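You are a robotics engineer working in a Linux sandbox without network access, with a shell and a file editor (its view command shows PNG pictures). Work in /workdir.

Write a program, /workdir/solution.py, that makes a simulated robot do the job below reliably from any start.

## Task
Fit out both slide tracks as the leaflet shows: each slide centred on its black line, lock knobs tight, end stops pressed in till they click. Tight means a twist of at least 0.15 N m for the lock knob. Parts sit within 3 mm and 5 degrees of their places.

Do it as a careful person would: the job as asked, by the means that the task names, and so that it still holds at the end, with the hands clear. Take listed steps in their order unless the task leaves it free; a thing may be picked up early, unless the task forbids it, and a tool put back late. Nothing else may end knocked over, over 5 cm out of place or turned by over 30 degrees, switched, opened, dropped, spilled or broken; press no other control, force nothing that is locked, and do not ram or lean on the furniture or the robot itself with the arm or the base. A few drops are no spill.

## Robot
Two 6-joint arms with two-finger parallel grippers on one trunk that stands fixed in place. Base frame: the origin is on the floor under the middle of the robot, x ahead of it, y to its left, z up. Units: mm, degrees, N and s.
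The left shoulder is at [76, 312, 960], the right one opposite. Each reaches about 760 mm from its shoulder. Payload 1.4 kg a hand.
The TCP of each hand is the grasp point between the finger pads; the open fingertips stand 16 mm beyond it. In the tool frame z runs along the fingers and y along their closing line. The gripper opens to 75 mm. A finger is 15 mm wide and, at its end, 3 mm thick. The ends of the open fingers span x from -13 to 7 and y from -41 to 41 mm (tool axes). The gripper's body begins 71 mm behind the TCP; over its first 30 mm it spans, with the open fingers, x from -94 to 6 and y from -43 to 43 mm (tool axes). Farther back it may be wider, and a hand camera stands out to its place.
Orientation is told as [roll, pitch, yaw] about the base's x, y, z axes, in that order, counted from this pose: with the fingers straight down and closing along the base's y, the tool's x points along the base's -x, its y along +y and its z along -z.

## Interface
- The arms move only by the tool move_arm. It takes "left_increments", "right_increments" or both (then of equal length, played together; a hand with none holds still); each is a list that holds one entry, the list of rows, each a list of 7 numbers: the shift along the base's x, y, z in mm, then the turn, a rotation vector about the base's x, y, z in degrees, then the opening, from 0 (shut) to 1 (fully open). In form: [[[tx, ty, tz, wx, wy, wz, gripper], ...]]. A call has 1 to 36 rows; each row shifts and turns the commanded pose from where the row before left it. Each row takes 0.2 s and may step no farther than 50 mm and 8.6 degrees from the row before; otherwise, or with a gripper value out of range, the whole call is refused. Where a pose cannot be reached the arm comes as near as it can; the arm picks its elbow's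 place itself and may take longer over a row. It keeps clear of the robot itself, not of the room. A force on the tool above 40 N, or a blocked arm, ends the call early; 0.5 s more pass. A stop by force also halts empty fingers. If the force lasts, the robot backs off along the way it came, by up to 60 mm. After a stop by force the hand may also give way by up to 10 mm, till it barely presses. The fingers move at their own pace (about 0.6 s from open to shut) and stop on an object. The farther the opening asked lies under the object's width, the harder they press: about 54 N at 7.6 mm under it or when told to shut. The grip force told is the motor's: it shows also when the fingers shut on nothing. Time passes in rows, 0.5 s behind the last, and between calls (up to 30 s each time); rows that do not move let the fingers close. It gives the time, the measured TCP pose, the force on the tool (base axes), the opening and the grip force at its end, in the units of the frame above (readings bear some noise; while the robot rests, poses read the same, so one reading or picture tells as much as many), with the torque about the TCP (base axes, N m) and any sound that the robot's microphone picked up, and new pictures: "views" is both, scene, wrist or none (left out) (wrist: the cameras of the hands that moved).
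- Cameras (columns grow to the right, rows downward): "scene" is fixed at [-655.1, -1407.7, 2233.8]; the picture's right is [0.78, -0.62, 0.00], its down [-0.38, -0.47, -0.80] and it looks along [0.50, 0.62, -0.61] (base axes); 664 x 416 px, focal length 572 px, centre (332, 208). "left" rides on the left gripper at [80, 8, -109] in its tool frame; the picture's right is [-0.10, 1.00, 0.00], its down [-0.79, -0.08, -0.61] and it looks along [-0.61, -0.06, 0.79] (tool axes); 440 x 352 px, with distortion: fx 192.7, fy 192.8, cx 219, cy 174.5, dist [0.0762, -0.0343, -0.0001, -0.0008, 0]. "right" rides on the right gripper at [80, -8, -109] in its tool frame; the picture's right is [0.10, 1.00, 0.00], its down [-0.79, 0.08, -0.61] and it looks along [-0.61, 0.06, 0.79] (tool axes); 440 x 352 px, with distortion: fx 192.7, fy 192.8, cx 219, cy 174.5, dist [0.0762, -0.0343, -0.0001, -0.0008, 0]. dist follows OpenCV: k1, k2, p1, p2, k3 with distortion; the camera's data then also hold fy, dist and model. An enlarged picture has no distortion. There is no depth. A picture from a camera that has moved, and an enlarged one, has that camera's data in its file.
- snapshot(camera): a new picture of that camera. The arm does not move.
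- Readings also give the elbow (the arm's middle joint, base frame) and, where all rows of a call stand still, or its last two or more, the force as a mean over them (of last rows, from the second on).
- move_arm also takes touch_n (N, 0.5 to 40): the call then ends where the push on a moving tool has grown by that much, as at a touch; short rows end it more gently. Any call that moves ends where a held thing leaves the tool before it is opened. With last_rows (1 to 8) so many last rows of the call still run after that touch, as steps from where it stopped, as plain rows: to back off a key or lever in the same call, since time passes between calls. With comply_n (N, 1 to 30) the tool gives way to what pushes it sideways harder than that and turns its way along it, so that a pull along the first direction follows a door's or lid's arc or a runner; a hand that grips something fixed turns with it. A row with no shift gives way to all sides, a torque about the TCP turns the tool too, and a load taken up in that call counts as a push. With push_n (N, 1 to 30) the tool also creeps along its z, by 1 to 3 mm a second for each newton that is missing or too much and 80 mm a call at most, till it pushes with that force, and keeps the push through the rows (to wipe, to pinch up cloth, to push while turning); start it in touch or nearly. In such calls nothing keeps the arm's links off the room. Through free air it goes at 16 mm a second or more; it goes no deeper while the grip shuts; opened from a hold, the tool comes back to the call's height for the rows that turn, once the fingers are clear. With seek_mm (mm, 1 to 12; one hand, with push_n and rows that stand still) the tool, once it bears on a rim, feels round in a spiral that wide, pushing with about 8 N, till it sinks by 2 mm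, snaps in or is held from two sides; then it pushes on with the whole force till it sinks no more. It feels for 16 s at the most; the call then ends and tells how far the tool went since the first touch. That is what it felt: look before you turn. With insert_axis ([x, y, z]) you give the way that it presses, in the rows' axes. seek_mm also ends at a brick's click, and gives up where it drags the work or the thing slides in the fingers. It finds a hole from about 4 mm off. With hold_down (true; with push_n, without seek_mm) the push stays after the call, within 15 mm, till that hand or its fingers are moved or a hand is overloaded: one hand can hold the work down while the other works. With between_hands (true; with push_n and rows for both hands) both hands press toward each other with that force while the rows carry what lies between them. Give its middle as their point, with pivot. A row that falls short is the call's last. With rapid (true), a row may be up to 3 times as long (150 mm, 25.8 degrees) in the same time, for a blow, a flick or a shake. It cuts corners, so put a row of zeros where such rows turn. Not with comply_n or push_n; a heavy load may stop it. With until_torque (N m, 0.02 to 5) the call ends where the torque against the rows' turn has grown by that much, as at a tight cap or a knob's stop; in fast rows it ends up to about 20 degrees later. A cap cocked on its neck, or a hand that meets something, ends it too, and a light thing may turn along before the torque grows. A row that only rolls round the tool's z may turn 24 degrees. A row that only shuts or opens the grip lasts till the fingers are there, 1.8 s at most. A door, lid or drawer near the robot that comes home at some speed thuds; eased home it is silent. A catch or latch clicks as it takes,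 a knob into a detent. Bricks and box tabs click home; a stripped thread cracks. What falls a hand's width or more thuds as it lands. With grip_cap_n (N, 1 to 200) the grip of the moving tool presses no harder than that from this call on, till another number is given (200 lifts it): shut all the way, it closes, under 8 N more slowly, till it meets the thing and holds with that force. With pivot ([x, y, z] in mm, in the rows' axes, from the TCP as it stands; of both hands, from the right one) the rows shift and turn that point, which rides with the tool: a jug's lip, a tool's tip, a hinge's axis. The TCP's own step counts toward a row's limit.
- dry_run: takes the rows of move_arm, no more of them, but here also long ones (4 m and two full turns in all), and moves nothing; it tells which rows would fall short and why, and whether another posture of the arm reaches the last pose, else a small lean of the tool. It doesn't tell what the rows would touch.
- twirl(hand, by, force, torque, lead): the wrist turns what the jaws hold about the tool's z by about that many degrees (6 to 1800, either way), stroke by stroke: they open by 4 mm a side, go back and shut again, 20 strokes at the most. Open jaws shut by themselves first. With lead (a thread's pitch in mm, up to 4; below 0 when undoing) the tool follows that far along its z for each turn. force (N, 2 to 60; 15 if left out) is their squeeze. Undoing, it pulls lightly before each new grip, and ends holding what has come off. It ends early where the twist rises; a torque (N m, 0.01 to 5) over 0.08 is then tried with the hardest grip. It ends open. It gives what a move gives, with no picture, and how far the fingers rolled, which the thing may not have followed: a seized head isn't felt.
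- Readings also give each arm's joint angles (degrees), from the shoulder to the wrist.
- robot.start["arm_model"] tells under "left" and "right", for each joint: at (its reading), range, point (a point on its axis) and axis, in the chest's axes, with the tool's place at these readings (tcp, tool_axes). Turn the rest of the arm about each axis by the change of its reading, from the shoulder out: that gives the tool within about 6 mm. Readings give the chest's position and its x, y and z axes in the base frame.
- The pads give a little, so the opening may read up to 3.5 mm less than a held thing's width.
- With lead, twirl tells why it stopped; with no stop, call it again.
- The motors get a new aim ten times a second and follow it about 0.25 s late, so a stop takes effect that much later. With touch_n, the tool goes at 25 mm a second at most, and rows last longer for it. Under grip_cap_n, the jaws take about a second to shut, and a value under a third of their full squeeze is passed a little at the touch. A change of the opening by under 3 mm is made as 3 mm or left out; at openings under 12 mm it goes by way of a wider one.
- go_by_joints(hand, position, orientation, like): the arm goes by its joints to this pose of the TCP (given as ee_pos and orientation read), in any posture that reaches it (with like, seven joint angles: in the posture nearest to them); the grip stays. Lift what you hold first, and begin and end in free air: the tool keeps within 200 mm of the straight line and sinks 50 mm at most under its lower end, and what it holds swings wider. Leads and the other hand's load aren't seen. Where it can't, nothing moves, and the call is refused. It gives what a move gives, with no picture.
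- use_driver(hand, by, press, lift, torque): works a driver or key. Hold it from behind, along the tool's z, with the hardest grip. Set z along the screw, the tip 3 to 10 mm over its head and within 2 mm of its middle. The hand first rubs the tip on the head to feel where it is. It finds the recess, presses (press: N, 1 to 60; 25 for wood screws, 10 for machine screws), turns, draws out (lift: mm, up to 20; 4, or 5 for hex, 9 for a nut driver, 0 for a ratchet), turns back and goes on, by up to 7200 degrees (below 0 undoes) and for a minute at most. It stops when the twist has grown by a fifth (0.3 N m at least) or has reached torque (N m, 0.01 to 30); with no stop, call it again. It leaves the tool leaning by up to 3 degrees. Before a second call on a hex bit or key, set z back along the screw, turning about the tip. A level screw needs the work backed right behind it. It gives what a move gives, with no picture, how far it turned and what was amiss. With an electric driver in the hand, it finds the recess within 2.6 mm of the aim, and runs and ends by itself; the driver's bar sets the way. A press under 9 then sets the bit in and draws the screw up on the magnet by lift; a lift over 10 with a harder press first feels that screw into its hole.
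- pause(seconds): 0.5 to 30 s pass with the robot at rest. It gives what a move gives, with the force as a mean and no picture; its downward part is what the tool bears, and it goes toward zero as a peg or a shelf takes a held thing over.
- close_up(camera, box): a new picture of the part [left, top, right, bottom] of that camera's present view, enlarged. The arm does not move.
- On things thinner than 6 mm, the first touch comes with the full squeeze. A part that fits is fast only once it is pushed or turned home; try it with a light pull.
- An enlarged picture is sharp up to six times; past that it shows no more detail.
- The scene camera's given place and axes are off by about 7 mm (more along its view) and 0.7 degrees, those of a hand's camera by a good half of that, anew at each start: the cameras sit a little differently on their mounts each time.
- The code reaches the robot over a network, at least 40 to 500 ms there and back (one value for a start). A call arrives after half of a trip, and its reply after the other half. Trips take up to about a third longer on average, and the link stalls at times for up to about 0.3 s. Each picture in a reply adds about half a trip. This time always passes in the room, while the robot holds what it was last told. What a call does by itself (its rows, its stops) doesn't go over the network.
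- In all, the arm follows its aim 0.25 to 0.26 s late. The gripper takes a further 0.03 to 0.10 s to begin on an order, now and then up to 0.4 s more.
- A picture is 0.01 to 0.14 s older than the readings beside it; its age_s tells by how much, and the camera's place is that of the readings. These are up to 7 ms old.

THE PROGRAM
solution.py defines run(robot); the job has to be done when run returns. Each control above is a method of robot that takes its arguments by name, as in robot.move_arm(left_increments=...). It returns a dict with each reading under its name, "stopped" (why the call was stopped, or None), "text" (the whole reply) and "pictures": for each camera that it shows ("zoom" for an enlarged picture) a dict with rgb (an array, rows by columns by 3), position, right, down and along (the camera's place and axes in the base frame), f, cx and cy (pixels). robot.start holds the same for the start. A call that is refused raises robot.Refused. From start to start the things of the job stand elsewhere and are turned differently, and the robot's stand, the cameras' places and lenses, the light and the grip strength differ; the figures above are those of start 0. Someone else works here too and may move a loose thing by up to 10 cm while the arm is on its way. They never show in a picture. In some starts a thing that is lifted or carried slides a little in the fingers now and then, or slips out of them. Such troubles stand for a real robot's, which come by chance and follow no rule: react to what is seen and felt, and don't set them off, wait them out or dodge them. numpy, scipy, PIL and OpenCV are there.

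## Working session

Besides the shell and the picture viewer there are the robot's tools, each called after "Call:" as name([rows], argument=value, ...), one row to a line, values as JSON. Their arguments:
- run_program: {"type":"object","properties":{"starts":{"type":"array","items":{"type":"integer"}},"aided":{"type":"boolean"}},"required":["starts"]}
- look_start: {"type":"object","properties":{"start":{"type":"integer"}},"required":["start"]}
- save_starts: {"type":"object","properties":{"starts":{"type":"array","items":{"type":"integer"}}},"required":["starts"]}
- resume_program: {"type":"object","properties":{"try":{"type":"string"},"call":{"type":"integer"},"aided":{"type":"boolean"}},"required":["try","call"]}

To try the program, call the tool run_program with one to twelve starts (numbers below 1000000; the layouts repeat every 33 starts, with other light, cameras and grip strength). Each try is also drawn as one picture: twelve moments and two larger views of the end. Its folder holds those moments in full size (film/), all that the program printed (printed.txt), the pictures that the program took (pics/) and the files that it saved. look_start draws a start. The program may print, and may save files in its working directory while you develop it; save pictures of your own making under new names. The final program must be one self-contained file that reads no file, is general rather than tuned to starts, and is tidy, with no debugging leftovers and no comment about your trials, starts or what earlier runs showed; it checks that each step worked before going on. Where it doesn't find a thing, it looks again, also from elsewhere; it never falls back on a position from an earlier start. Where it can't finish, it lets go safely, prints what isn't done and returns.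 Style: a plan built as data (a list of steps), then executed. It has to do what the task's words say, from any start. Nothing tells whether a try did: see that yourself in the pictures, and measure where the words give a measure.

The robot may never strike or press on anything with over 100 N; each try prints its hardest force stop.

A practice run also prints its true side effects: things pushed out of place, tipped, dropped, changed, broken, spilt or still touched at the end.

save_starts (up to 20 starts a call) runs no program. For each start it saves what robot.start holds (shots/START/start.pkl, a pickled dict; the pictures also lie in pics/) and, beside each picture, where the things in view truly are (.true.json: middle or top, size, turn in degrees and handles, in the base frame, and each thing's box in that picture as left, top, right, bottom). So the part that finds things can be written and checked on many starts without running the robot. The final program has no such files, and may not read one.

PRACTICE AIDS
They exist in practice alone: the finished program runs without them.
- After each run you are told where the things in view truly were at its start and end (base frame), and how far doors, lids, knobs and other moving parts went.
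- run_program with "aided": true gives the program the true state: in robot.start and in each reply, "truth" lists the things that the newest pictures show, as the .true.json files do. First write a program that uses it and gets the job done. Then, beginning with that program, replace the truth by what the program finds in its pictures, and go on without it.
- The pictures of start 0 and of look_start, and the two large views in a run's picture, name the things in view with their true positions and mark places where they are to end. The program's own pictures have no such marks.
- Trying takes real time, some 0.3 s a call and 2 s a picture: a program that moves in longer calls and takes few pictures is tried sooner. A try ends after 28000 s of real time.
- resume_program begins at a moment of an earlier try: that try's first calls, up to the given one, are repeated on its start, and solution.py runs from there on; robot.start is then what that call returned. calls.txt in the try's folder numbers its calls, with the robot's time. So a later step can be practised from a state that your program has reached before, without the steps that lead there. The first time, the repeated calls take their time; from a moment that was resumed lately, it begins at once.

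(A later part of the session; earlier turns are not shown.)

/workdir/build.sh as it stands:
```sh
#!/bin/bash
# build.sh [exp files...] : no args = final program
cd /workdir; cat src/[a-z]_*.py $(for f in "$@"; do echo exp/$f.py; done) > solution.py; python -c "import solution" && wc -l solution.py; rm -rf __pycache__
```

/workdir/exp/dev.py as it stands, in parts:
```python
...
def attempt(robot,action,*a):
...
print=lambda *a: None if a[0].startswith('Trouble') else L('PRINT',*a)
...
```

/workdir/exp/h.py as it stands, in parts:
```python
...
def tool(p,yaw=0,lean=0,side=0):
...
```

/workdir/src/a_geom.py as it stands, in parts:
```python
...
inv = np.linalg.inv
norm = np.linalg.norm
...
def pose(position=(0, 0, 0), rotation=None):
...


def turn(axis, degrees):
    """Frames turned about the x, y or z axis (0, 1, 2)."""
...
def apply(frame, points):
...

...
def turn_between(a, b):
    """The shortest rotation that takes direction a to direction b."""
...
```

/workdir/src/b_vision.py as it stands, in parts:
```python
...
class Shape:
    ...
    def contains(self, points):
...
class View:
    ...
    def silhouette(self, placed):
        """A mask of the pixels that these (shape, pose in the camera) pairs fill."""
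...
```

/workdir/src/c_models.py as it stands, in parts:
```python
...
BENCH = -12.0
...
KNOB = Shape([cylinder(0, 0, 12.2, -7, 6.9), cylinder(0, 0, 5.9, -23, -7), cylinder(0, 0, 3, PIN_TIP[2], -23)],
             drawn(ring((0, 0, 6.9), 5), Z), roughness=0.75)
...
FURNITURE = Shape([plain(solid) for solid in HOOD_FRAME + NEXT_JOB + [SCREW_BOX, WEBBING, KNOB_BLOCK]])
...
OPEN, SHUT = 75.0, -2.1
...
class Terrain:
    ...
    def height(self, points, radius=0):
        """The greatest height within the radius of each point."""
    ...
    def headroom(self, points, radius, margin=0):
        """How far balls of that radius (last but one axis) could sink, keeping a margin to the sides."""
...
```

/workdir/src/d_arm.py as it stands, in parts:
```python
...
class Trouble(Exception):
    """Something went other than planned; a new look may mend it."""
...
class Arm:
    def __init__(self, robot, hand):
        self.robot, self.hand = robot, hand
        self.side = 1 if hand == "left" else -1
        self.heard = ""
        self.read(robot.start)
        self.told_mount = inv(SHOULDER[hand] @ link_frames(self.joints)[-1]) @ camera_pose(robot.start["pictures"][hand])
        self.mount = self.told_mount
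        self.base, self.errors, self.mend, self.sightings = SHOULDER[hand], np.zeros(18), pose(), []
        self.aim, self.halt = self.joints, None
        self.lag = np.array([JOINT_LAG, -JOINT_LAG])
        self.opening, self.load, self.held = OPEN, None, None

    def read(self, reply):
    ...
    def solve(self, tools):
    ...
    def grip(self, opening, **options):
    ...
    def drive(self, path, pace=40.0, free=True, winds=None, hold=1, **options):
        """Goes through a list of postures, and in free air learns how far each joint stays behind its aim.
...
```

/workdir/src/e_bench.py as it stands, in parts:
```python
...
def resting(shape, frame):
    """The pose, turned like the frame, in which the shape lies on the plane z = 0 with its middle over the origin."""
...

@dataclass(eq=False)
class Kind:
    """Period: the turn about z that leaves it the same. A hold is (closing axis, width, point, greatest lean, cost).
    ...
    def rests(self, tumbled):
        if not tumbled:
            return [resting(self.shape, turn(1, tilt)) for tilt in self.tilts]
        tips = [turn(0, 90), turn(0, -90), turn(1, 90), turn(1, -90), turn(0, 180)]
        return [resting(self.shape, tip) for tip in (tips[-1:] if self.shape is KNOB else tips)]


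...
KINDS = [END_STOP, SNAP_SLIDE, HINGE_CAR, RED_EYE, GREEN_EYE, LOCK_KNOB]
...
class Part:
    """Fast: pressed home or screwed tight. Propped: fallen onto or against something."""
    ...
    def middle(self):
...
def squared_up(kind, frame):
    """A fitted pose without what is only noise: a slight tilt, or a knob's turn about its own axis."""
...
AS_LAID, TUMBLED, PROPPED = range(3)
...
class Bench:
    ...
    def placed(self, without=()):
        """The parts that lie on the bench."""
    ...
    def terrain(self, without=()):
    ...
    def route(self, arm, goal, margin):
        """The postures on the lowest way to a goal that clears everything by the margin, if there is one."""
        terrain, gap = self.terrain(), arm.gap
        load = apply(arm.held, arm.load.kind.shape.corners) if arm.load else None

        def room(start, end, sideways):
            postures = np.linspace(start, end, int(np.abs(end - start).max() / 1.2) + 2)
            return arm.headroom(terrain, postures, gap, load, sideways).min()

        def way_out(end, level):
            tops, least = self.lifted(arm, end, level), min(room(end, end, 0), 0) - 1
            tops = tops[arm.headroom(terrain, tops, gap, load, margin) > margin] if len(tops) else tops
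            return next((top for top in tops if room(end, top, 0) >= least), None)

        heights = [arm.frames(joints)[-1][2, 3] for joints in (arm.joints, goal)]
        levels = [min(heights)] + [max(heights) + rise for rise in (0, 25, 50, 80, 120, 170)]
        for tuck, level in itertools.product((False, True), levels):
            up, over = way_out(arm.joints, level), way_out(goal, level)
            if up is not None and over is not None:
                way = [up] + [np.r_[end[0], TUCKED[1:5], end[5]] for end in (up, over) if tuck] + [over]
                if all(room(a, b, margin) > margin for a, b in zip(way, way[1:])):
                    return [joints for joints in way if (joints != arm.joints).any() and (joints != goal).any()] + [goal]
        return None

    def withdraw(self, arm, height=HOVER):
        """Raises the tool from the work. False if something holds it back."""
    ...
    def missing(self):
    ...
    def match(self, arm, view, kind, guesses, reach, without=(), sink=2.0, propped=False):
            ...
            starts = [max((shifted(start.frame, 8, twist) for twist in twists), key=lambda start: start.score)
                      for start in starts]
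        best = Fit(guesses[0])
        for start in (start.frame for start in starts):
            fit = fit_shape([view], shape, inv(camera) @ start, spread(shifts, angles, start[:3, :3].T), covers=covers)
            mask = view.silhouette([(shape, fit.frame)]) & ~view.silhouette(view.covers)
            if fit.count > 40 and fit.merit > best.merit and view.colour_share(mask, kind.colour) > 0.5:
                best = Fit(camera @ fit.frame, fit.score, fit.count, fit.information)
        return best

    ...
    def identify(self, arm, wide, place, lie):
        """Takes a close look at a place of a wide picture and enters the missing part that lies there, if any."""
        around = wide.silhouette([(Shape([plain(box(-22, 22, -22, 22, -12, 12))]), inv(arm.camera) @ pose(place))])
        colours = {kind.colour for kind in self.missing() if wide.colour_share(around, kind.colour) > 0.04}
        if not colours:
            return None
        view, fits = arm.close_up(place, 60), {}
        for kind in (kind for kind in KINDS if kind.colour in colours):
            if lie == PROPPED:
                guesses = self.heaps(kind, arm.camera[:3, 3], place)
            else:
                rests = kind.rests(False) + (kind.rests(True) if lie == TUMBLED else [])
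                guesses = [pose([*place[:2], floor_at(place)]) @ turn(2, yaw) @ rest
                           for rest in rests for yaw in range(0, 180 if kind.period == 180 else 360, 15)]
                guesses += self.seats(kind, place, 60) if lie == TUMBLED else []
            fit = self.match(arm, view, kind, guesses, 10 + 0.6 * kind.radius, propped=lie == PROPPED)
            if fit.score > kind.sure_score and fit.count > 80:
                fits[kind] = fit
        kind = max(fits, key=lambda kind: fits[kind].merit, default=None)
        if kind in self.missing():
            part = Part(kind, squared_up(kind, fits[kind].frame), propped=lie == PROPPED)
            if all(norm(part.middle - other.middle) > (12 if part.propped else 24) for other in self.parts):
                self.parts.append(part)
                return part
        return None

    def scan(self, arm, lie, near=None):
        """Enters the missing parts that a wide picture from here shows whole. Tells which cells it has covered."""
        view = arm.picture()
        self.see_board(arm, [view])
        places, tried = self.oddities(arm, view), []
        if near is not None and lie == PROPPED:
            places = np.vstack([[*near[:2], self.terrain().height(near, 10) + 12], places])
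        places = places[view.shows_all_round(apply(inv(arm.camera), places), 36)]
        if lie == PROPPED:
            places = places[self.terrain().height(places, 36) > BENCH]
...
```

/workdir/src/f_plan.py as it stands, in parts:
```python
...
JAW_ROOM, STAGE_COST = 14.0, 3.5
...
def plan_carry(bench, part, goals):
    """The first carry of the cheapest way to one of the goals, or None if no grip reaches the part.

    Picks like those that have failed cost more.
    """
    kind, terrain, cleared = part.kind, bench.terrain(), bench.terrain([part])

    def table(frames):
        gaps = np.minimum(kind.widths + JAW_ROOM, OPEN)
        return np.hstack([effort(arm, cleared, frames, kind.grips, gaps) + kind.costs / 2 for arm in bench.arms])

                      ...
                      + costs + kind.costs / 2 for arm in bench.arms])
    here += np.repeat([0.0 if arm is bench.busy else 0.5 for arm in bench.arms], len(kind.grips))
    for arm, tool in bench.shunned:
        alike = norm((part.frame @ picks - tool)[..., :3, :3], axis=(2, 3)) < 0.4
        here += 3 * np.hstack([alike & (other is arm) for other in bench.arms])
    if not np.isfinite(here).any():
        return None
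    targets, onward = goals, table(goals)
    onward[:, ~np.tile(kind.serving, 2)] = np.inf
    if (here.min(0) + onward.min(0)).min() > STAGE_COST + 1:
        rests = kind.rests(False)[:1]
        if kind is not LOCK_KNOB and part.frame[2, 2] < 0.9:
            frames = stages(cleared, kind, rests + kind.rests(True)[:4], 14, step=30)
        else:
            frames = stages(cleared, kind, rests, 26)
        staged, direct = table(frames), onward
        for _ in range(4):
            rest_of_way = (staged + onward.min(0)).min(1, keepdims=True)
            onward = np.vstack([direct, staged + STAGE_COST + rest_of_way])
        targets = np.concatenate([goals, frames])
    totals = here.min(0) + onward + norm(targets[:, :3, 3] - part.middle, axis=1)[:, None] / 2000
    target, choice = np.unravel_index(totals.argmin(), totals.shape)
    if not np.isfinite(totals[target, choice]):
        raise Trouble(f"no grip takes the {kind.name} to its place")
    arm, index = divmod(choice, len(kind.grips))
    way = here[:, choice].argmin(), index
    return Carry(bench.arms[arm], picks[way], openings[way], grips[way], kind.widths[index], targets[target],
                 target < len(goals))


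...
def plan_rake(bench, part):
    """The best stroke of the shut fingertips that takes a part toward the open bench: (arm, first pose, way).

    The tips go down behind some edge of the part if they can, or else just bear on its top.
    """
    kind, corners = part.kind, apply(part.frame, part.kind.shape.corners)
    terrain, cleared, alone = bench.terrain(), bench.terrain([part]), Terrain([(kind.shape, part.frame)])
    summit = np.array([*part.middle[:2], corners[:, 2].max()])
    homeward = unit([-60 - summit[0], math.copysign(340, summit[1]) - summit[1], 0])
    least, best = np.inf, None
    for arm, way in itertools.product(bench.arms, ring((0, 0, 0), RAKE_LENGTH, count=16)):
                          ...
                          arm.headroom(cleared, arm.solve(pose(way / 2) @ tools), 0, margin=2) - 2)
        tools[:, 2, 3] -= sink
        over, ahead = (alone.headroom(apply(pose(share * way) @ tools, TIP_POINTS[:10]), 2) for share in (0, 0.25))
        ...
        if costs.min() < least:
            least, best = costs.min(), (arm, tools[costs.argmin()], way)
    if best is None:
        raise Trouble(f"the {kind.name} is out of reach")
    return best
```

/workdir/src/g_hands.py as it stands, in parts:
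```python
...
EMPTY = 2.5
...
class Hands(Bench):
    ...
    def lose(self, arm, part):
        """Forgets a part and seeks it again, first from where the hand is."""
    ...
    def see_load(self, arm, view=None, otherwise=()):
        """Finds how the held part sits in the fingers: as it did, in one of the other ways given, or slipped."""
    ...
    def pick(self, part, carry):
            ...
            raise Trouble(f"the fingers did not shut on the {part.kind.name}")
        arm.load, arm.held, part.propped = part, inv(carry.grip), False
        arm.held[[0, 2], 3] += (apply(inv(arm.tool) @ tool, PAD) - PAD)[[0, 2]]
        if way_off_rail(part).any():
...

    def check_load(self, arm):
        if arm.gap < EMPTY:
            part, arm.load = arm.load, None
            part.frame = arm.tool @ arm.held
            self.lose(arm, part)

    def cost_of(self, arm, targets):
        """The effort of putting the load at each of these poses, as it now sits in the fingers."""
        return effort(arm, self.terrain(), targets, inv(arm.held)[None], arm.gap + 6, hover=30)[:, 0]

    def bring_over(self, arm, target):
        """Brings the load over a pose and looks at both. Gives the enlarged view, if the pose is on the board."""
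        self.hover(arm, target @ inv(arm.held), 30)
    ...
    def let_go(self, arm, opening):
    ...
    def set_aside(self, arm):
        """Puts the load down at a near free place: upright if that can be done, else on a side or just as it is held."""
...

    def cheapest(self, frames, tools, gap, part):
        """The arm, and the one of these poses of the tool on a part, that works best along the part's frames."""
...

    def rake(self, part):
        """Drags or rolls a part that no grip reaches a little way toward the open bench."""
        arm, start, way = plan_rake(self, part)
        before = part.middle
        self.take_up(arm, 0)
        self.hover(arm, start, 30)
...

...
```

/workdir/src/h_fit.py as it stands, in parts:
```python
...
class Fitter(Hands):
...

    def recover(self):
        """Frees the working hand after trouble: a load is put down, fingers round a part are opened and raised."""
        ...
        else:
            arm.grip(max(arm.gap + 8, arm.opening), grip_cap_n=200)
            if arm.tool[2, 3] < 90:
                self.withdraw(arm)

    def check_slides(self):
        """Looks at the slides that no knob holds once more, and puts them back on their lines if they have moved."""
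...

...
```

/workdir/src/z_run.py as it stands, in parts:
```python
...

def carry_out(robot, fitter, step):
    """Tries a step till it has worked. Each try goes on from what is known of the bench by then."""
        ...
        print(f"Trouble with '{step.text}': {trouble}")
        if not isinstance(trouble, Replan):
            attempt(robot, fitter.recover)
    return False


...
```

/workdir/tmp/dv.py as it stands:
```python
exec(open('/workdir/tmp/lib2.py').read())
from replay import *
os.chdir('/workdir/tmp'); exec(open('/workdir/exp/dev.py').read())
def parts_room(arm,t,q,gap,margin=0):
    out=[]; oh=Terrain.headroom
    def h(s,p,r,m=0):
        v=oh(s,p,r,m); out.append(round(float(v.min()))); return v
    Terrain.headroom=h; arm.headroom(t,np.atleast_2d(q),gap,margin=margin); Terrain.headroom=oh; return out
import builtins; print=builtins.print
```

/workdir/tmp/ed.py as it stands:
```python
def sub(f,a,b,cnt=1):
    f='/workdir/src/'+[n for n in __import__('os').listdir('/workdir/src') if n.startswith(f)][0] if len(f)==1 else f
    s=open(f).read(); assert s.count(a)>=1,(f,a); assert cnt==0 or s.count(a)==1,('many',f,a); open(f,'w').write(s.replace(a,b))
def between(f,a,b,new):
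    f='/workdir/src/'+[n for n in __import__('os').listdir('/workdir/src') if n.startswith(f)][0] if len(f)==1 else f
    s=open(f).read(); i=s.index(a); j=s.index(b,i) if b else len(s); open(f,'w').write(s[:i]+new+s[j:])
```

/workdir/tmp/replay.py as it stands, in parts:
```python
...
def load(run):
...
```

```bash
cd /workdir; cp -r src old/src_037; cat > tmp/e1.py <<'EOF'
exec(open('/workdir/tmp/ed.py').read())
sub('e','''@dataclass(eq=False)
class Kind:''','''def slants(shape):
    """The turns that lay a shape on those slanted faces of its hull on which it can rest."""
    planes = np.unique(ConvexHull(shape.corners).equations.round(4), axis=0)
    normals, levels = planes[:, :3], planes[:, 3]
    feet = shape.middle - normals * (normals @ shape.middle + levels)[:, None]
    steady = (feet @ normals.T + levels).max(1) < 0.05
    return [pose(rotation=turn_between(normal, -Z)) for normal in normals[steady] if np.abs(normal).max() < 0.99]


@dataclass(eq=False)
class Kind:''')
sub('e','''        tips = [turn(0, 90), turn(0, -90), turn(1, 90), turn(1, -90), turn(0, 180)]
        return [resting(self.shape, tip) for tip in (tips[-1:] if self.shape is KNOB else tips)]
''','''        tips = [] if self.shape is KNOB else [turn(0, 90), turn(0, -90), turn(1, 90), turn(1, -90), *slants(self.shape)]
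        return [resting(self.shape, tip) for tip in tips + [turn(0, 180)]]
''')
sub('e','''        if lie == PROPPED:
            places = places[self.terrain().height(places, 36) > BENCH]
''','')
sub('e','''        if kind in self.missing():
            part = Part(kind, squared_up(kind, fits[kind].frame), propped=lie == PROPPED)
            if all(norm(part.middle - other.middle) > (12 if part.propped else 24) for other in self.parts):
                self.parts.append(part)
                return part
        return None
''','''        if kind in self.missing():
            part = Part(kind, squared_up(kind, fits[kind].frame), propped=lie == PROPPED)
            if self.stands_apart(arm, view, part):
                self.parts.append(part)
                return part
        return None

    def stands_apart(self, arm, view, part):
        """Whether a newly found part is something other than the things that are known already."""
        back = inv(arm.camera)
        mask = view.silhouette([(part.kind.shape, back @ part.frame)])
        known = view.silhouette([(shape, back @ frame) for shape, frame in self.placed()])
        if FURNITURE.contains(part.middle[None])[0] or not part.propped and (mask & known).sum() > 0.6 * mask.sum():
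            return False
        return all(norm(part.middle - other.middle) > (12 if part.propped else 24) for other in self.parts)
''')
sub('f','''    """The first carry of the cheapest way to one of the goals, or None if no grip reaches the part.
''','''    """The first carry of the cheapest way to one of the goals, or None if no grip takes the part there.
''')
sub('f','''        raise Trouble(f"no grip takes the {kind.name} to its place")
''','''        return None
''')
sub('f','''    if best is None:
        raise Trouble(f"the {kind.name} is out of reach")
    return best''','''    return best''')
sub('f','''    """The best stroke of the shut fingertips that takes a part toward the open bench: (arm, first pose, way).
''','''    """The best stroke of the shut fingertips that takes a part toward the open bench: (arm, first pose, way) or None.
''')
sub('g','''        arm, start, way = plan_rake(self, part)
        before = part.middle
''','''        stroke = plan_rake(self, part)
        if stroke is None:
            self.lose(self.busy, part)
        (arm, start, way), before = stroke, part.middle
''')
sub('g','''        arm.load, arm.held, part.propped = part, inv(carry.grip), False
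''','''        arm.load, arm.held, arm.width, part.propped = part, inv(carry.grip), carry.width, False
''')
sub('g','''    def check_load(self, arm):
        if arm.gap < EMPTY:
            part, arm.load = arm.load, None
            part.frame = arm.tool @ arm.held
            self.lose(arm, part)
''','''    def check_load(self, arm):
        """Tells by the jaws' gap whether the load has fallen, or has sunk till they hold it by a narrower place."""
        if arm.gap < EMPTY:
            part, arm.load = arm.load, None
            part.frame = arm.tool @ arm.held
            self.lose(arm, part)
        if arm.gap < arm.width - 5:
            sunk = [inv(arm.tool) @ pose(-Z * depth) @ arm.tool @ arm.held for depth in (20, 0, 7, 14, 28)]
            arm.held, arm.width = sunk[0], arm.gap
            self.see_load(arm, otherwise=sunk)
            raise Trouble(f"the {arm.load.kind.name} has sunk in the fingers")
''')
sub('d','''        self.opening, self.load, self.held = OPEN, None, None''','''        self.opening, self.load, self.held, self.width = OPEN, None, None, 0.0''')
sub('h','''            arm.grip(max(arm.gap + 8, arm.opening), grip_cap_n=200)
''','''            gripping = arm.gap > max(arm.opening + 1, EMPTY)
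            arm.grip(arm.gap + 8 if gripping else arm.opening, grip_cap_n=200)
''')
EOF
python tmp/e1.py; ./build.sh; cat tmp/lib2.py; python - <<'EOF'
exec(open('/workdir/tmp/dv.py').read())
for k in KINDS:
    print(k.name,[ (inv(r)[:3,2]).round(2) for r in k.rests(True)])
EOF
```

```text
2141 solution.py
import pickle,sys,time,glob,os
for _f in sorted(glob.glob('/workdir/src/[a-z]_*.py')): exec(compile(open(_f).read(),_f,'exec'))
sys.path.insert(0,'/workdir/tmp')
from lg import shots,mont
np.set_printoptions(precision=2,suppress=True,linewidth=200)
def campose(p):
    u,_,v=np.linalg.svd(np.array([p['right'],p['down'],p['along']]).T); return pose(p['position'],u@v)
def draw(view,items,sc=1):
    im=cv2.resize(view.rgb,None,fx=sc,fy=sc,interpolation=cv2.INTER_CUBIC)
    for k,(sh,fr) in enumerate(items):
        for p in view.outline(sh,fr)[1]:
            cv2.circle(im,tuple(int(round(x*16)) for x in (p+.5)*sc-.5),12,[(255,0,255),(0,255,255),(255,0,0),(0,255,0)][k%4],-1,cv2.LINE_AA,4)
    return im
end stop [array([0., 1., 0.]), array([ 0., -1.,  0.]), array([-1.,  0.,  0.]), array([1., 0., 0.]), array([ 0.,  0., -1.])]
snap slide [array([0., 1., 0.]), array([ 0., -1.,  0.]), array([-1.,  0.,  0.]), array([1., 0., 0.]), array([ 0.49,  0.  , -0.87]), array([ 0.28,  0.19, -0.94]), array([ 0.28, -0.19, -0.94]), array([ 0.19,  0.28, -0.94]), array([ 0.19, -0.28, -0.94]), array([ 0.  ,  0.46, -0.89]), array([ 0.  , -0.46, -0.89]), array([-0.19,  0.28, -0.94]), array([-0.19, -0.28, -0.94]), array([-0.28,  0.19, -0.94]), array([-0.28, -0.19, -0.94]), array([-0.49,  0.  , -0.87]), array([ 0.,  0., -1.])]
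hinge car [array([0., 1., 0.]), array([ 0., -1.,  0.]), array([-1.,  0.,  0.]), array([1., 0., 0.]), array([ 0.  ,  0.96, -0.27]), array([ 0.  , -0.96, -0.27]), array([-0.38,  0.  , -0.93]), array([-0.39,  0.59, -0.71]), array([-0.39, -0.59, -0.71]), array([-0.39,  0.59, -0.71]), array([-0.39, -0.59, -0.71]), array([-0.39,  0.59, -0.71]), array([-0.39, -0.59, -0.71]), array([-0.94,  0.  , -0.34]), array([ 0.,  0., -1.])]
red eye slide [array([0., 1., 0.]), array([ 0., -1.,  0.]), array([-1.,  0.,  0.]), array([1., 0., 0.]), array([ 0.  ,  0.88, -0.48]), array([ 0.  , -0.88, -0.48]), array([ 0.,  0., -1.])]
green eye slide [array([0., 1., 0.]), array([ 0., -1.,  0.]), array([-1.,  0.,  0.]), array([1., 0., 0.]), array([ 0.  ,  0.88, -0.48]), array([ 0.  , -0.88, -0.48]), array([ 0.,  0., -1.])]
lock knob [array([ 0.,  0., -1.])]
```

```bash
cd /workdir; bash tmp/sum.sh 037
```

```text
start33 [1@91] T:dropped on purpose; [1@95] R:end stop was not where it had been; [3@196] T:dropped on purpose; [3@198] R:snap slide was not where it had been; [4@346] T:snap slide is caught on its way; [6@453] T:dropped on purpose; [6@460] R:hinge car was not where it had been; [7@542] T:dropped on purpose; ...; [10@748] Both slide tracks are fitted o; [10@748] END [real 1343]
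start34 [2@154] T:dropped on purpose; [2@160] R:end stop was not where it had been; [3@241] T:dropped on purpose; [3@261] R:snap slide was not where it had been; [7@547] T:dropped on purpose; [7@549] R:red eye slide was not where it had been; [8@626] T:dropped on purpose; [8@628] R:green eye slide was not where it had been; ...; [10@820] Both slide tracks are fitted o; [10@820] END [real 1671]
start35 [1@100] R:end stop was not where it had been; [1@110] T:dropped on purpose; [1@116] R:end stop was not where it had been; [1@178] R:end stop's peg has not found its hole; [1@183] R:end stop was not where it had been; [5@420] T:dropped on purpose; [5@423] R:hinge car was not where it had been; x2 [7@613] T:dropped on purpose; ...; [10@913] Both slide tracks are fitted o; [10@913] END [real 2082]
start36 [1@120] T:dropped on purpose; [1@122] R:end stop was not where it had been; x2 [4@310] T:dropped on purpose; [4@320] R:snap slide was not where it had been; [5@414] T:dropped on purpose; [5@423] 'stopped': 'the force on the tool passed its limit at 40 ; [8@621] R:green eye slide lies otherwise than it seemed to; [9@691] T:dropped on purpose; [9@713] R:lock knob was not where it had been; [10@780] Both slide tracks are fitted o; [10@780] END [real 1458]
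start39 [1@129] T:dropped on purpose; [1@152] R:end stop was not where it had been; x2 [3@268] T:dropped on purpose; [3@276] R:snap slide was not where it had been; [4@368] T:snap slide is caught on its way; [5@458] T:dropped on purpose; [5@463] R:hinge car was not where it had been; [5@473] T:hinge car has slid in the fingers; ...; [10@1105] Both slide tracks are fitted o; [10@1105] END [real 2238]
start41 [3@179] T:dropped on purpose; [3@185] R:snap slide was not where it had been; [5@298] 'stopped': 'the held thing left the tool; the commanded p; [5@299] T:right arm was stopped on its way: stopped in row 9 (right; [5@372] R:hinge car was not where it had been; [5@382] 'stopped': 'the held thing left the tool; the commanded p; [5@383] T:right arm was stopped on its way: stopped in row 8 (right; [5@445] R:hinge car was not where it had been; ...; [10@974] Both slide tracks are fitted o; [10@974] END [real 2665]
start42 [1@117] T:dropped on purpose; [1@121] R:end stop was not where it had been; x2 [3@259] T:dropped on purpose; [3@265] R:snap slide was not where it had been; x2 [7@560] R:red eye slide was not where it had been; [9@676] T:dropped on purpose; [9@688] R:lock knob was not where it had been; [9@700] T:lock knob has slid in the fingers; [10@776] Both slide tracks are fitted o; [10@776] END [real 1634]
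start44 [1@121] T:dropped on purpose; [1@125] R:end stop was not where it had been; [3@236] T:dropped on purpose; [3@238] R:snap slide was not where it had been; [5@351] T:dropped on purpose; [5@375] R:hinge car was not where it had been; [7@610] T:dropped on purpose; [7@659] R:red eye slide was not where it had been; [7@689] END gave up
start46 [1@115] R:end stop was not where it had been; [1@126] T:dropped on purpose; [1@130] R:end stop was not where it had been; [1@141] T:end stop has slid in the fingers; [1@161] 'stopped': 'the held thing left the tool; the commanded p; [1@162] T:left arm was stopped on its way: stopped in row 29 (left h; [1@164] R:end stop was not where it had been; [1@175] T:end stop has slid in the fingers; ...; x10 [6@589] Not done: slide a hinge car on; [6@589] END [real 1086]
start48 [1@189] R:end stop's peg has not found its hole; [1@200] T:dropped on purpose; [1@204] R:end stop was not where it had been; x2 [3@337] T:dropped on purpose; [3@344] R:snap slide was not where it had been; [5@457] T:dropped on purpose; [5@459] R:hinge car was not where it had been; [8@632] T:dropped on purpose; [8@678] R:green eye slide was not where it had been; [8@708] END gave up
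start49 [1@107] T:dropped on purpose; [1@109] R:end stop was not where it had been; [4@264] T:dropped on purpose; [4@269] R:snap slide was not where it had been; [5@335] T:dropped on purpose; [7@476] R:red eye slide was not where it had been; [7@489] T:dropped on purpose; [7@498] 'stopped': 'the force on the tool passed its limit at 40 ; ...; [10@752] Both slide tracks are fitted o; [10@752] END [real 1434]
start50 [1@103] T:dropped on purpose; [1@105] R:end stop was not where it had been; [3@186] T:dropped on purpose; [3@192] R:snap slide was not where it had been; [5@316] T:dropped on purpose; [5@322] R:hinge car was not where it had been; [7@449] T:dropped on purpose; [7@454] R:red eye slide was not where it had been; ...; [10@722] Both slide tracks are fitted o; [10@722] END [real 1395]
```

```bash
cd /workdir; cat > tmp/e1.py <<'EOF'
exec(open('/workdir/tmp/ed.py').read())
between('e','def slants(shape):','@dataclass(eq=False)\nclass Kind','''def slants(shape):
    """The turns that lay a shape on those slanted faces of its hull on which it can rest."""
    planes = ConvexHull(shape.corners).equations
    normals, levels = planes[:, :3], planes[:, 3]
    feet = shape.middle - normals * (normals @ shape.middle + levels)[:, None]
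    steady = np.unique(normals[(feet @ normals.T + levels).max(1) < 0.001].round(2), axis=0)
    return [pose(rotation=turn_between(normal, -Z)) for normal in steady if np.abs(normal).max() < 0.99]


''')
sub('f','''    onward[:, ~np.tile(kind.serving, 2)] = np.inf
''','''    onward[:, ~np.tile(kind.serving, 2)] = np.inf
    if not np.isfinite(onward).any():
        raise Trouble(f"the place for the {kind.name} is out of reach")
''')
EOF
python tmp/e1.py; ./build.sh;  python - <<'EOF'
exec(open('/workdir/tmp/dv.py').read())
for k in KINDS:
    print(k.name,[ (inv(r)[:3,2]).round(2) for r in k.rests(True)[4:]])
EOF
W=170 bash tmp/sh.sh 037_start44 600 640 "dr |identify.*-> *$" | head -40; W=170 bash tmp/sh.sh 037_start36 410 430 "identify.*-> *$" | head -40;  W=170 bash tmp/sh.sh 037_start49 485 505 "identify.*-> *$" | head -40
```

```text
2143 solution.py
end stop [array([ 0.,  0., -1.])]
snap slide [array([ 0.49,  0.  , -0.87]), array([ 0.28,  0.19, -0.94]), array([ 0.28, -0.19, -0.94]), array([ 0.19,  0.28, -0.94]), array([ 0.19, -0.28, -0.94]), array([ 0.  ,  0.46, -0.89]), array([ 0.  , -0.46, -0.89]), array([-0.19,  0.28, -0.94]), array([-0.19, -0.28, -0.94]), array([-0.28,  0.19, -0.94]), array([-0.28, -0.19, -0.94]), array([-0.49,  0.  , -0.87]), array([ 0.,  0., -1.])]
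hinge car [array([ 0.  ,  0.96, -0.27]), array([ 0.  , -0.96, -0.27]), array([-0.38,  0.  , -0.93]), array([-0.39,  0.59, -0.71]), array([-0.39, -0.59, -0.71]), array([-0.94,  0.  , -0.34]), array([ 0.,  0., -1.])]
red eye slide [array([ 0.  ,  0.88, -0.48]), array([ 0.  , -0.88, -0.48]), array([ 0.,  0., -1.])]
green eye slide [array([ 0.  ,  0.88, -0.48]), array([ 0.  , -0.88, -0.48]), array([ 0.,  0., -1.])]
lock knob []
 600 dr r dp[-0.2 0 0.5] at[61.7 -444.5 31.5] F[0.4, 0.4, 1.7] gap47.9
 601 dr r dp[2.7 -0.6 3] at[64.6 -445.2 12.1] F[-0.5, 0.1, 1.5] gap47.9
 602 dr r dp[-1.9 0.3 -1.3] at[60 -444.2 7.7] F[-2.9, -0.4, -0.4] gap47.9
 603 dr r dp[-2.2 -0.2 -1.5] at[59.7 -444.7 7.5] F[0.3, 0.4, 0.4] gap47.9
 604 dr r dp[-2.9 0.7 -2.4] at[59 -443.8 6.6] F[-3.7, 0.0, 0.8] gap47.9
 605 grip 0 -> True gap 33.3 force 52.4 at[57.9 -444.2 6.5]
 606 dr r dp[-1 0.1 1] at[57 -444.1 52.5] F[0.0, 0.7, -1.7] gap33.3
 607 see_load right otherwise=() -> True [-5 0.1 18.2][0.1 157.9 -0.3] -> [58 -447.2 34.1][0.1 0.8 96.4] last 0.75/194 TRUTH d[1.2 -1 1.1] yaw 96.0 tilt 0
 607 put_down right [48 -182 0][0 0 -90] tolerance=1.20 { 
 608 dr r dp[-3.2 -1.2 -3.2] at[54.8 -236.7 77.6] F[-3.1, 0.8, 0.1] gap33.3
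 608 DROP red eye slide [58 -235 81]
 609 grip 45.30 -> True gap 45.4 force 0.1 at[55.2 -236.3 78.1]
 610 grip 0 -> True gap 0.0 force 39.7 at[53.9 -235.8 76]
 610 TROUBLE Trouble('dropped on purpose') 
 610 recover { 
 611 identify right View [36 -148 4] 1  
 611 identify right View [-48 -148 4] 1  
 611 survey right 1 [53.9 -233.6 77.2] { 
 612 dr r dp[2.6 -0.8 5] at[-68.3 -266.3 185.8] F[4.1, 0.0, -0.5] gap0.0
 614 identify right View [92 -296 4] 1  
 614 identify right View [-92 -220 4] 1  
 614 identify right View [200 -416 4] 1  
 614 identify right View [332 -328 4] 1  
 614 identify right View [332 -392 4] 1  
 615 dr r dp[1.8 -1.1 6] at[-117.9 -264 150.2] F[3.7, -0.2, 0.4] gap0.0
 617 identify right View [76 -296 4] 1  
 617 identify right View [24 -132 4] 1  
 617 identify right View [-104 -216 4] 1  
 617 identify right View [-68 -124 4] 1  
 617 identify right View [20 -48 4] 1  
 617 identify right View [-72 -48 4] 1  
 617 identify right View [180 -432 4] 1  
 617 identify right View [68 -488 4] 1  
 617 identify right View [8 -488 4] 1  
 617 identify right View [20 36 4] 1  
 618 dr r dp[-2.4 -1.1 -0.5] at[-135.9 -218.1 160.9] F[-2.2, -0.5, 0.1] gap0.0
 620 identify right View [80 -300 4] 1  
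 620 identify right View [24 -136 4] 1  
 620 identify right View [-96 -224 4] 1  
 620 identify right View [-80 156 4] 1  
 410 dr r dp[-4.9 0.6 -7.8] at[54.4 -267.2 44.6] F[-0.9, 0.8, -3.6] gap33.8
 411 see_load right otherwise=() -> True [2.5 0.2 19.8][-0.2 -157.6 0.7] -> [59 -264 25.2][1 1.3 33.4] last 0.85/454 TRUTH d[1.6 0.8 1.4] yaw 33.0 tilt 2
 411 put_down right [48 -197 0][0 0 -90] tolerance=1.20 { 
 412 dr r dp[-3.4 0.8 -7.2] at[52.2 -236.2 48.8] F[-6.1, -1.2, -0.7] gap33.8
 412 DROP hinge car [56 -237 56]
 413 grip 45.80 -> True gap 45.7 force 0.1 at[52.6 -236.3 49.2]
 414 grip 0 -> True gap 18.7 force 51.1 at[50.6 -236.5 51.4]
 414 TROUBLE Trouble('dropped on purpose') 
 414 recover { 
 415 dr r dp[-1.9 0.5 -7.1] at[48.8 -236 89.4] F[1.6, 0.1, -1.9] gap18.7
 415 set_aside right { 
 415 put_down right [40 -290 -12][0 0 -20] { 
 416 dr r dp[5.8 3 11.3] at[40.9 -285.2 48.6] F[3.6, 0.8, 2.4] gap18.7
 417 see_load right None -> False [2.5 0.2 19.8][-0.2 -157.6 0.7] -> [46.7 -286.7 29.4][0.5 -1.4 -20.1] last 0.27/423 TRUTH d[-13.8 4.2 36.5] yaw -21.0 tilt 10
 418 dr r dp[18.6 -1.9 27] at[53.7 -290.1 39.2] F[-1.3, 0.9, 7.7] gap18.7
 419 dr r dp[18.4 -1.5 26.5] at[53.6 -289.7 38.7] F[-3.9, 1.6, 8.9] gap18.7
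 420 dr r dp[18.5 -1.7 26.3] at[53.6 -289.9 38.5] F[-4.7, 2.2, 8.4] gap18.7
 421 dr r dp[18.6 -1.8 26.4] at[53.7 -290 38.6] F[-4.8, 1.6, 8.3] gap18.7
 422 dr r dp[18.5 -1.8 32] at[53.7 -290 38.2] F[-4.3, 1.6, 10.8] gap18.7
 423 >> {'stopped': 'stopped in row 1 (right hand): the force on the tool passed its limit at 40 N (the readings are from after the stop);
 424 grip 32.70 -> False gap 32.8 force 0.1 at[48.4 -288.5 24.1]
 425 dr r dp[-0.7 -0.2 -5] at[47.7 -288.7 64] F[-0.6, 1.5, -1.5] gap32.8
 426 loc right True <hinge car [78.8 -298.2 -11.8][0 0 -20.2]> last 0.82/525 TRUTH d[1.8 -1.2 0.4] yaw -20.0 tilt 0
 426 PLAN <hinge car [78.8 -298.2 -11.8][0 0 -20.2]> right w 34.0 o 48 lean 23 > 23 to [48 -197 0][0 0 -90] True 0.1s
 426 pick <hinge car [78.8 -298.2 -11.8][0 0 -20.2]> Carry { 
 427 grip 48.00 -> True gap 47.9 force 0.1 at[47.8 -288.7 65.5]
 428 dr r dp[-1.1 0.5 -3] at[71.6 -295.4 50.6] F[-0.3, 0.0, 1.1] gap47.9
 429 loc right True <hinge car [78.1 -297.5 -12.3][0 0 -20.2]> last 0.86/520 TRUTH d[1.1 -0.5 -0.1] yaw -20.0 tilt 0
 430 dr r dp[-1 0.4 -2.1] at[71.1 -295 28] F[0.2, -0.4, 1.6] gap47.9
 485 dr r dp[-1.2 0 -6.2] at[103.7 -411.8 48.2] F[-0.5, 1.0, -1.5] gap33.2
 486 see_load right otherwise=() -> True [10.7 -0.1 17.2][170.2 -0.5 -58] -> [106.5 -412.8 28.1][0.2 -0.2 162.3] last 0.86/310 TRUTH d[1.5 0.2 2.1] yaw 162.0 tilt 0
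 486 put_down right [48 -182 0][0 0 -90] tolerance=1.20 { 
 487 dr r dp[2.7 -1.7 1.6] at[53.3 -196.9 56.4] F[2.1, -0.5, 0.0] gap33.2
 487 DROP red eye slide [51 -195 55]
 488 grip 45.20 -> True gap 45.1 force 0.1 at[52.7 -196.5 54.3]
 489 grip 0 -> True gap 8.6 force 56.9 at[52.9 -195.8 54.6]
 489 TROUBLE Trouble('dropped on purpose') 
 489 recover { 
 490 dr r dp[0.3 -1.5 -3.6] at[53.2 -197.2 96] F[2.8, -0.6, -0.6] gap8.6
 490 set_aside right { 
 490 put_down right [80 -270 -12][0 0 120] { 
 491 dr r dp[3.1 0.4 4.5] at[82.1 -267.8 42.6] F[-0.3, -0.1, 1.3] gap8.6
 492 see_load right None -> False [10.7 -0.1 17.2][170.2 -0.5 -58] -> [83.8 -270.7 22.8][-0.6 -0.7 120.1] last 0.34/237 TRUTH d[-5.4 12.2 34.8] yaw 119.0 tilt 1
 493 dr r dp[8.6 -2.2 28.3] at[87.6 -270.3 41.5] F[-3.8, 0.8, 8.7] gap8.6
 494 dr r dp[9.1 -3.6 28.4] at[88.1 -271.7 41.6] F[-3.3, 1.3, 7.5] gap8.6
 495 dr r dp[9.8 -3.3 28.2] at[88.8 -271.4 41.4] F[-1.1, 1.4, 8.2] gap8.6
 496 dr r dp[10.5 -3.9 27.8] at[89.6 -272 40.9] F[-1.0, 1.5, 7.7] gap8.6
 497 dr r dp[11.6 -4.4 33.5] at[90.7 -272.5 40.6] F[-2.9, 1.2, 8.9] gap8.6
 498 >> {'stopped': 'stopped in row 1 (right hand): the force on the tool passed its limit at 40 N (the readings are from after the stop);
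 499 grip 22.60 -> False gap 22.7 force 0.1 at[87.3 -270.3 22.2]
 500 dr r dp[-1.5 -0.1 -3.6] at[85.8 -270.4 63.6] F[-0.7, 0.7, -1.2] gap22.7
 501 loc right True <red eye slide [101.1 -287.2 -11.4][0 0 118.9]> last 0.45/242 TRUTH d[1.1 -0.2 0.6] yaw 119.0 tilt 0
 501 PLAN <red eye slide [101.1 -287.2 -11.4][0 0 118.9]> right w 32 o 46 lean 30 > 30 to [48 -182 0][0 0 90] True 0.1s
 501 pick <red eye slide [101.1 -287.2 -11.4][0 0 118.9]> Carry { 
 502 grip 46.00 -> True gap 45.8 force 0.1 at[86.1 -270.4 64.7]
 503 dr r dp[0.9 -0.3 4.4] at[98 -289.6 60.4] F[-0.6, 0.4, 1.4] gap45.8
 504 loc right True <red eye slide [100.8 -288 -11.6][0 0 118.8]> last 0.91/226 TRUTH d[0.8 -1 0.4] yaw 119.0 tilt 0
 505 dr r dp[0 -0.7 3.1] at[96.9 -290.9 35.8] F[1.0, 0.6, 0.5] gap45.8
```

```bash
cd /workdir; cat > tmp/e1.py <<'EOF'
exec(open('/workdir/tmp/ed.py').read())
sub('g','''for depth in (20, 0, 7, 14, 28)]''','''for depth in (28, 0, 7, 14, 21, 35)]''')
sub('g','''            raise Trouble(f"the {arm.load.kind.name} has sunk in the fingers")
''','')
sub('g','''    def cheapest(self, frames''','''    def lower(self, arm):
        """Lowers the load onto whatever is under it and lets go."""
        load = apply(arm.held, arm.load.kind.shape.corners)
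        room = arm.headroom(self.terrain(), arm.joints[None], arm.gap, load)[0]
        path = arm.solve(np.array([pose(-Z * share * room) @ arm.tool for share in np.linspace(0, 1, 6)]))
        arm.drive(path[np.isfinite(path).all(1)], pace=10, free=False)
        self.let_go(arm, arm.gap + JAW_ROOM)

    def cheapest(self, frames''')
between('h','    def recover(self):','    def check_slides','''    def recover(self, last_resort):
        """Frees the working hand after trouble: a load is put down, fingers round a part are opened and raised."""
        arm = self.busy
        if arm is None or not arm.sightings:
            return
        if arm.load:
            self.check_load(arm)
            if last_resort:
                return self.lower(arm)
            self.withdraw(arm)
            return self.set_aside(arm)
        gripping = arm.gap > max(arm.opening + 1, EMPTY)
        arm.grip(arm.gap + 8 if gripping else arm.opening, grip_cap_n=200)
        if arm.tool[2, 3] < 90:
            self.withdraw(arm)

''')
sub('z','''def carry_out(robot, fitter, step):''','''def free_hands(robot, fitter):
    for last_resort in (False, False, False, True):
        attempt(robot, fitter.recover, last_resort)
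        if not any(arm.load for arm in fitter.arms):
            return


def carry_out(robot, fitter, step):''')
sub('z','''        if not isinstance(trouble, Replan):
            attempt(robot, fitter.recover)''','''        if not isinstance(trouble, Replan):
            free_hands(robot, fitter)''')
sub('z','''            attempt(robot, fitter.recover)
            attempt(robot, fitter.park)''','''            free_hands(robot, fitter)
            attempt(robot, fitter.park)''')
EOF
python tmp/e1.py; ./build.sh; cat > tmp/t.py <<'EOF'
exec(open('/workdir/tmp/dv.py').read())
import glob
def states(run): return sorted(int(f.split('_')[-1][:-4]) for f in glob.glob(f'/workdir/runs/{run}/state_*.pkl'))
for run in ('037_start44','037_start48'):
    print(run,states(run))
EOF
python tmp/t.py; grep -n "DROP\|survey.*{\|STEP" runs/037_start44/dev.txt | tail -12; grep -n "DROP\|survey.*{\|STEP" runs/037_start48/dev.txt | tail -12
```

```text
2157 solution.py
037_start44 [0, 109, 187, 223, 289, 339, 514, 596]
037_start48 [0, 160, 292, 325, 393, 443, 513, 571, 621]
662: 375    survey right 2 [   8.  -223.1   49.2] { [real 759]
664: 375    survey left 1 [   8.  -223.1   49.2] { [real 759]
666: 375    survey left 2 [   8.  -223.1   49.2] { [real 759]
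878: 514  STEP slide a hinge car onto the starboard track [real 1019]
997: 596  STEP slide the red eye slide onto the port track [real 1155]
1017: 608   DROP red eye slide [  58. -235.   81.]
1026: 611    survey right 1 [  53.9 -233.6   77.2] { [real 1188]
1069: 625    survey right 2 [  53.9 -233.6   77.2] { [real 1213]
1095: 635    survey left 1 [  53.9 -233.6   77.2] { [real 1232]
1140: 648    survey left 2 [  53.9 -233.6   77.2] { [real 1259]
1173: 659  survey right 1 looks=6 { [real 1286]
1227: 675  survey left 1 looks=6 { [real 1324]
887: 459    survey left 1 [  41.8 -253.8   77. ] { [real 873]
889: 459    survey left 2 [  41.8 -253.8   77. ] { [real 873]
971: 513  STEP slide a hinge car onto the starboard track [real 970]
1056: 571  STEP slide the red eye slide onto the port track [real 1072]
1131: 621  STEP slide the green eye slide onto the starboard track [real 1156]
1148: 630   DROP green eye slide [  -2. -233.   81.]
1161: 633    survey right 1 [  -1.6 -233.6   79.1] { [real 1175]
1208: 646    survey right 2 [  -1.6 -233.6   79.1] { [real 1196]
1239: 656    survey left 1 [  -1.6 -233.6   79.1] { [real 1217]
1283: 668    survey left 2 [  -1.6 -233.6   79.1] { [real 1244]
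1314: 678  survey right 1 looks=6 { [real 1265]
1380: 697  survey left 1 looks=6 { [real 1305]
```

```bash
cd /workdir; ./build.sh dev
```

```text
2292 solution.py
```

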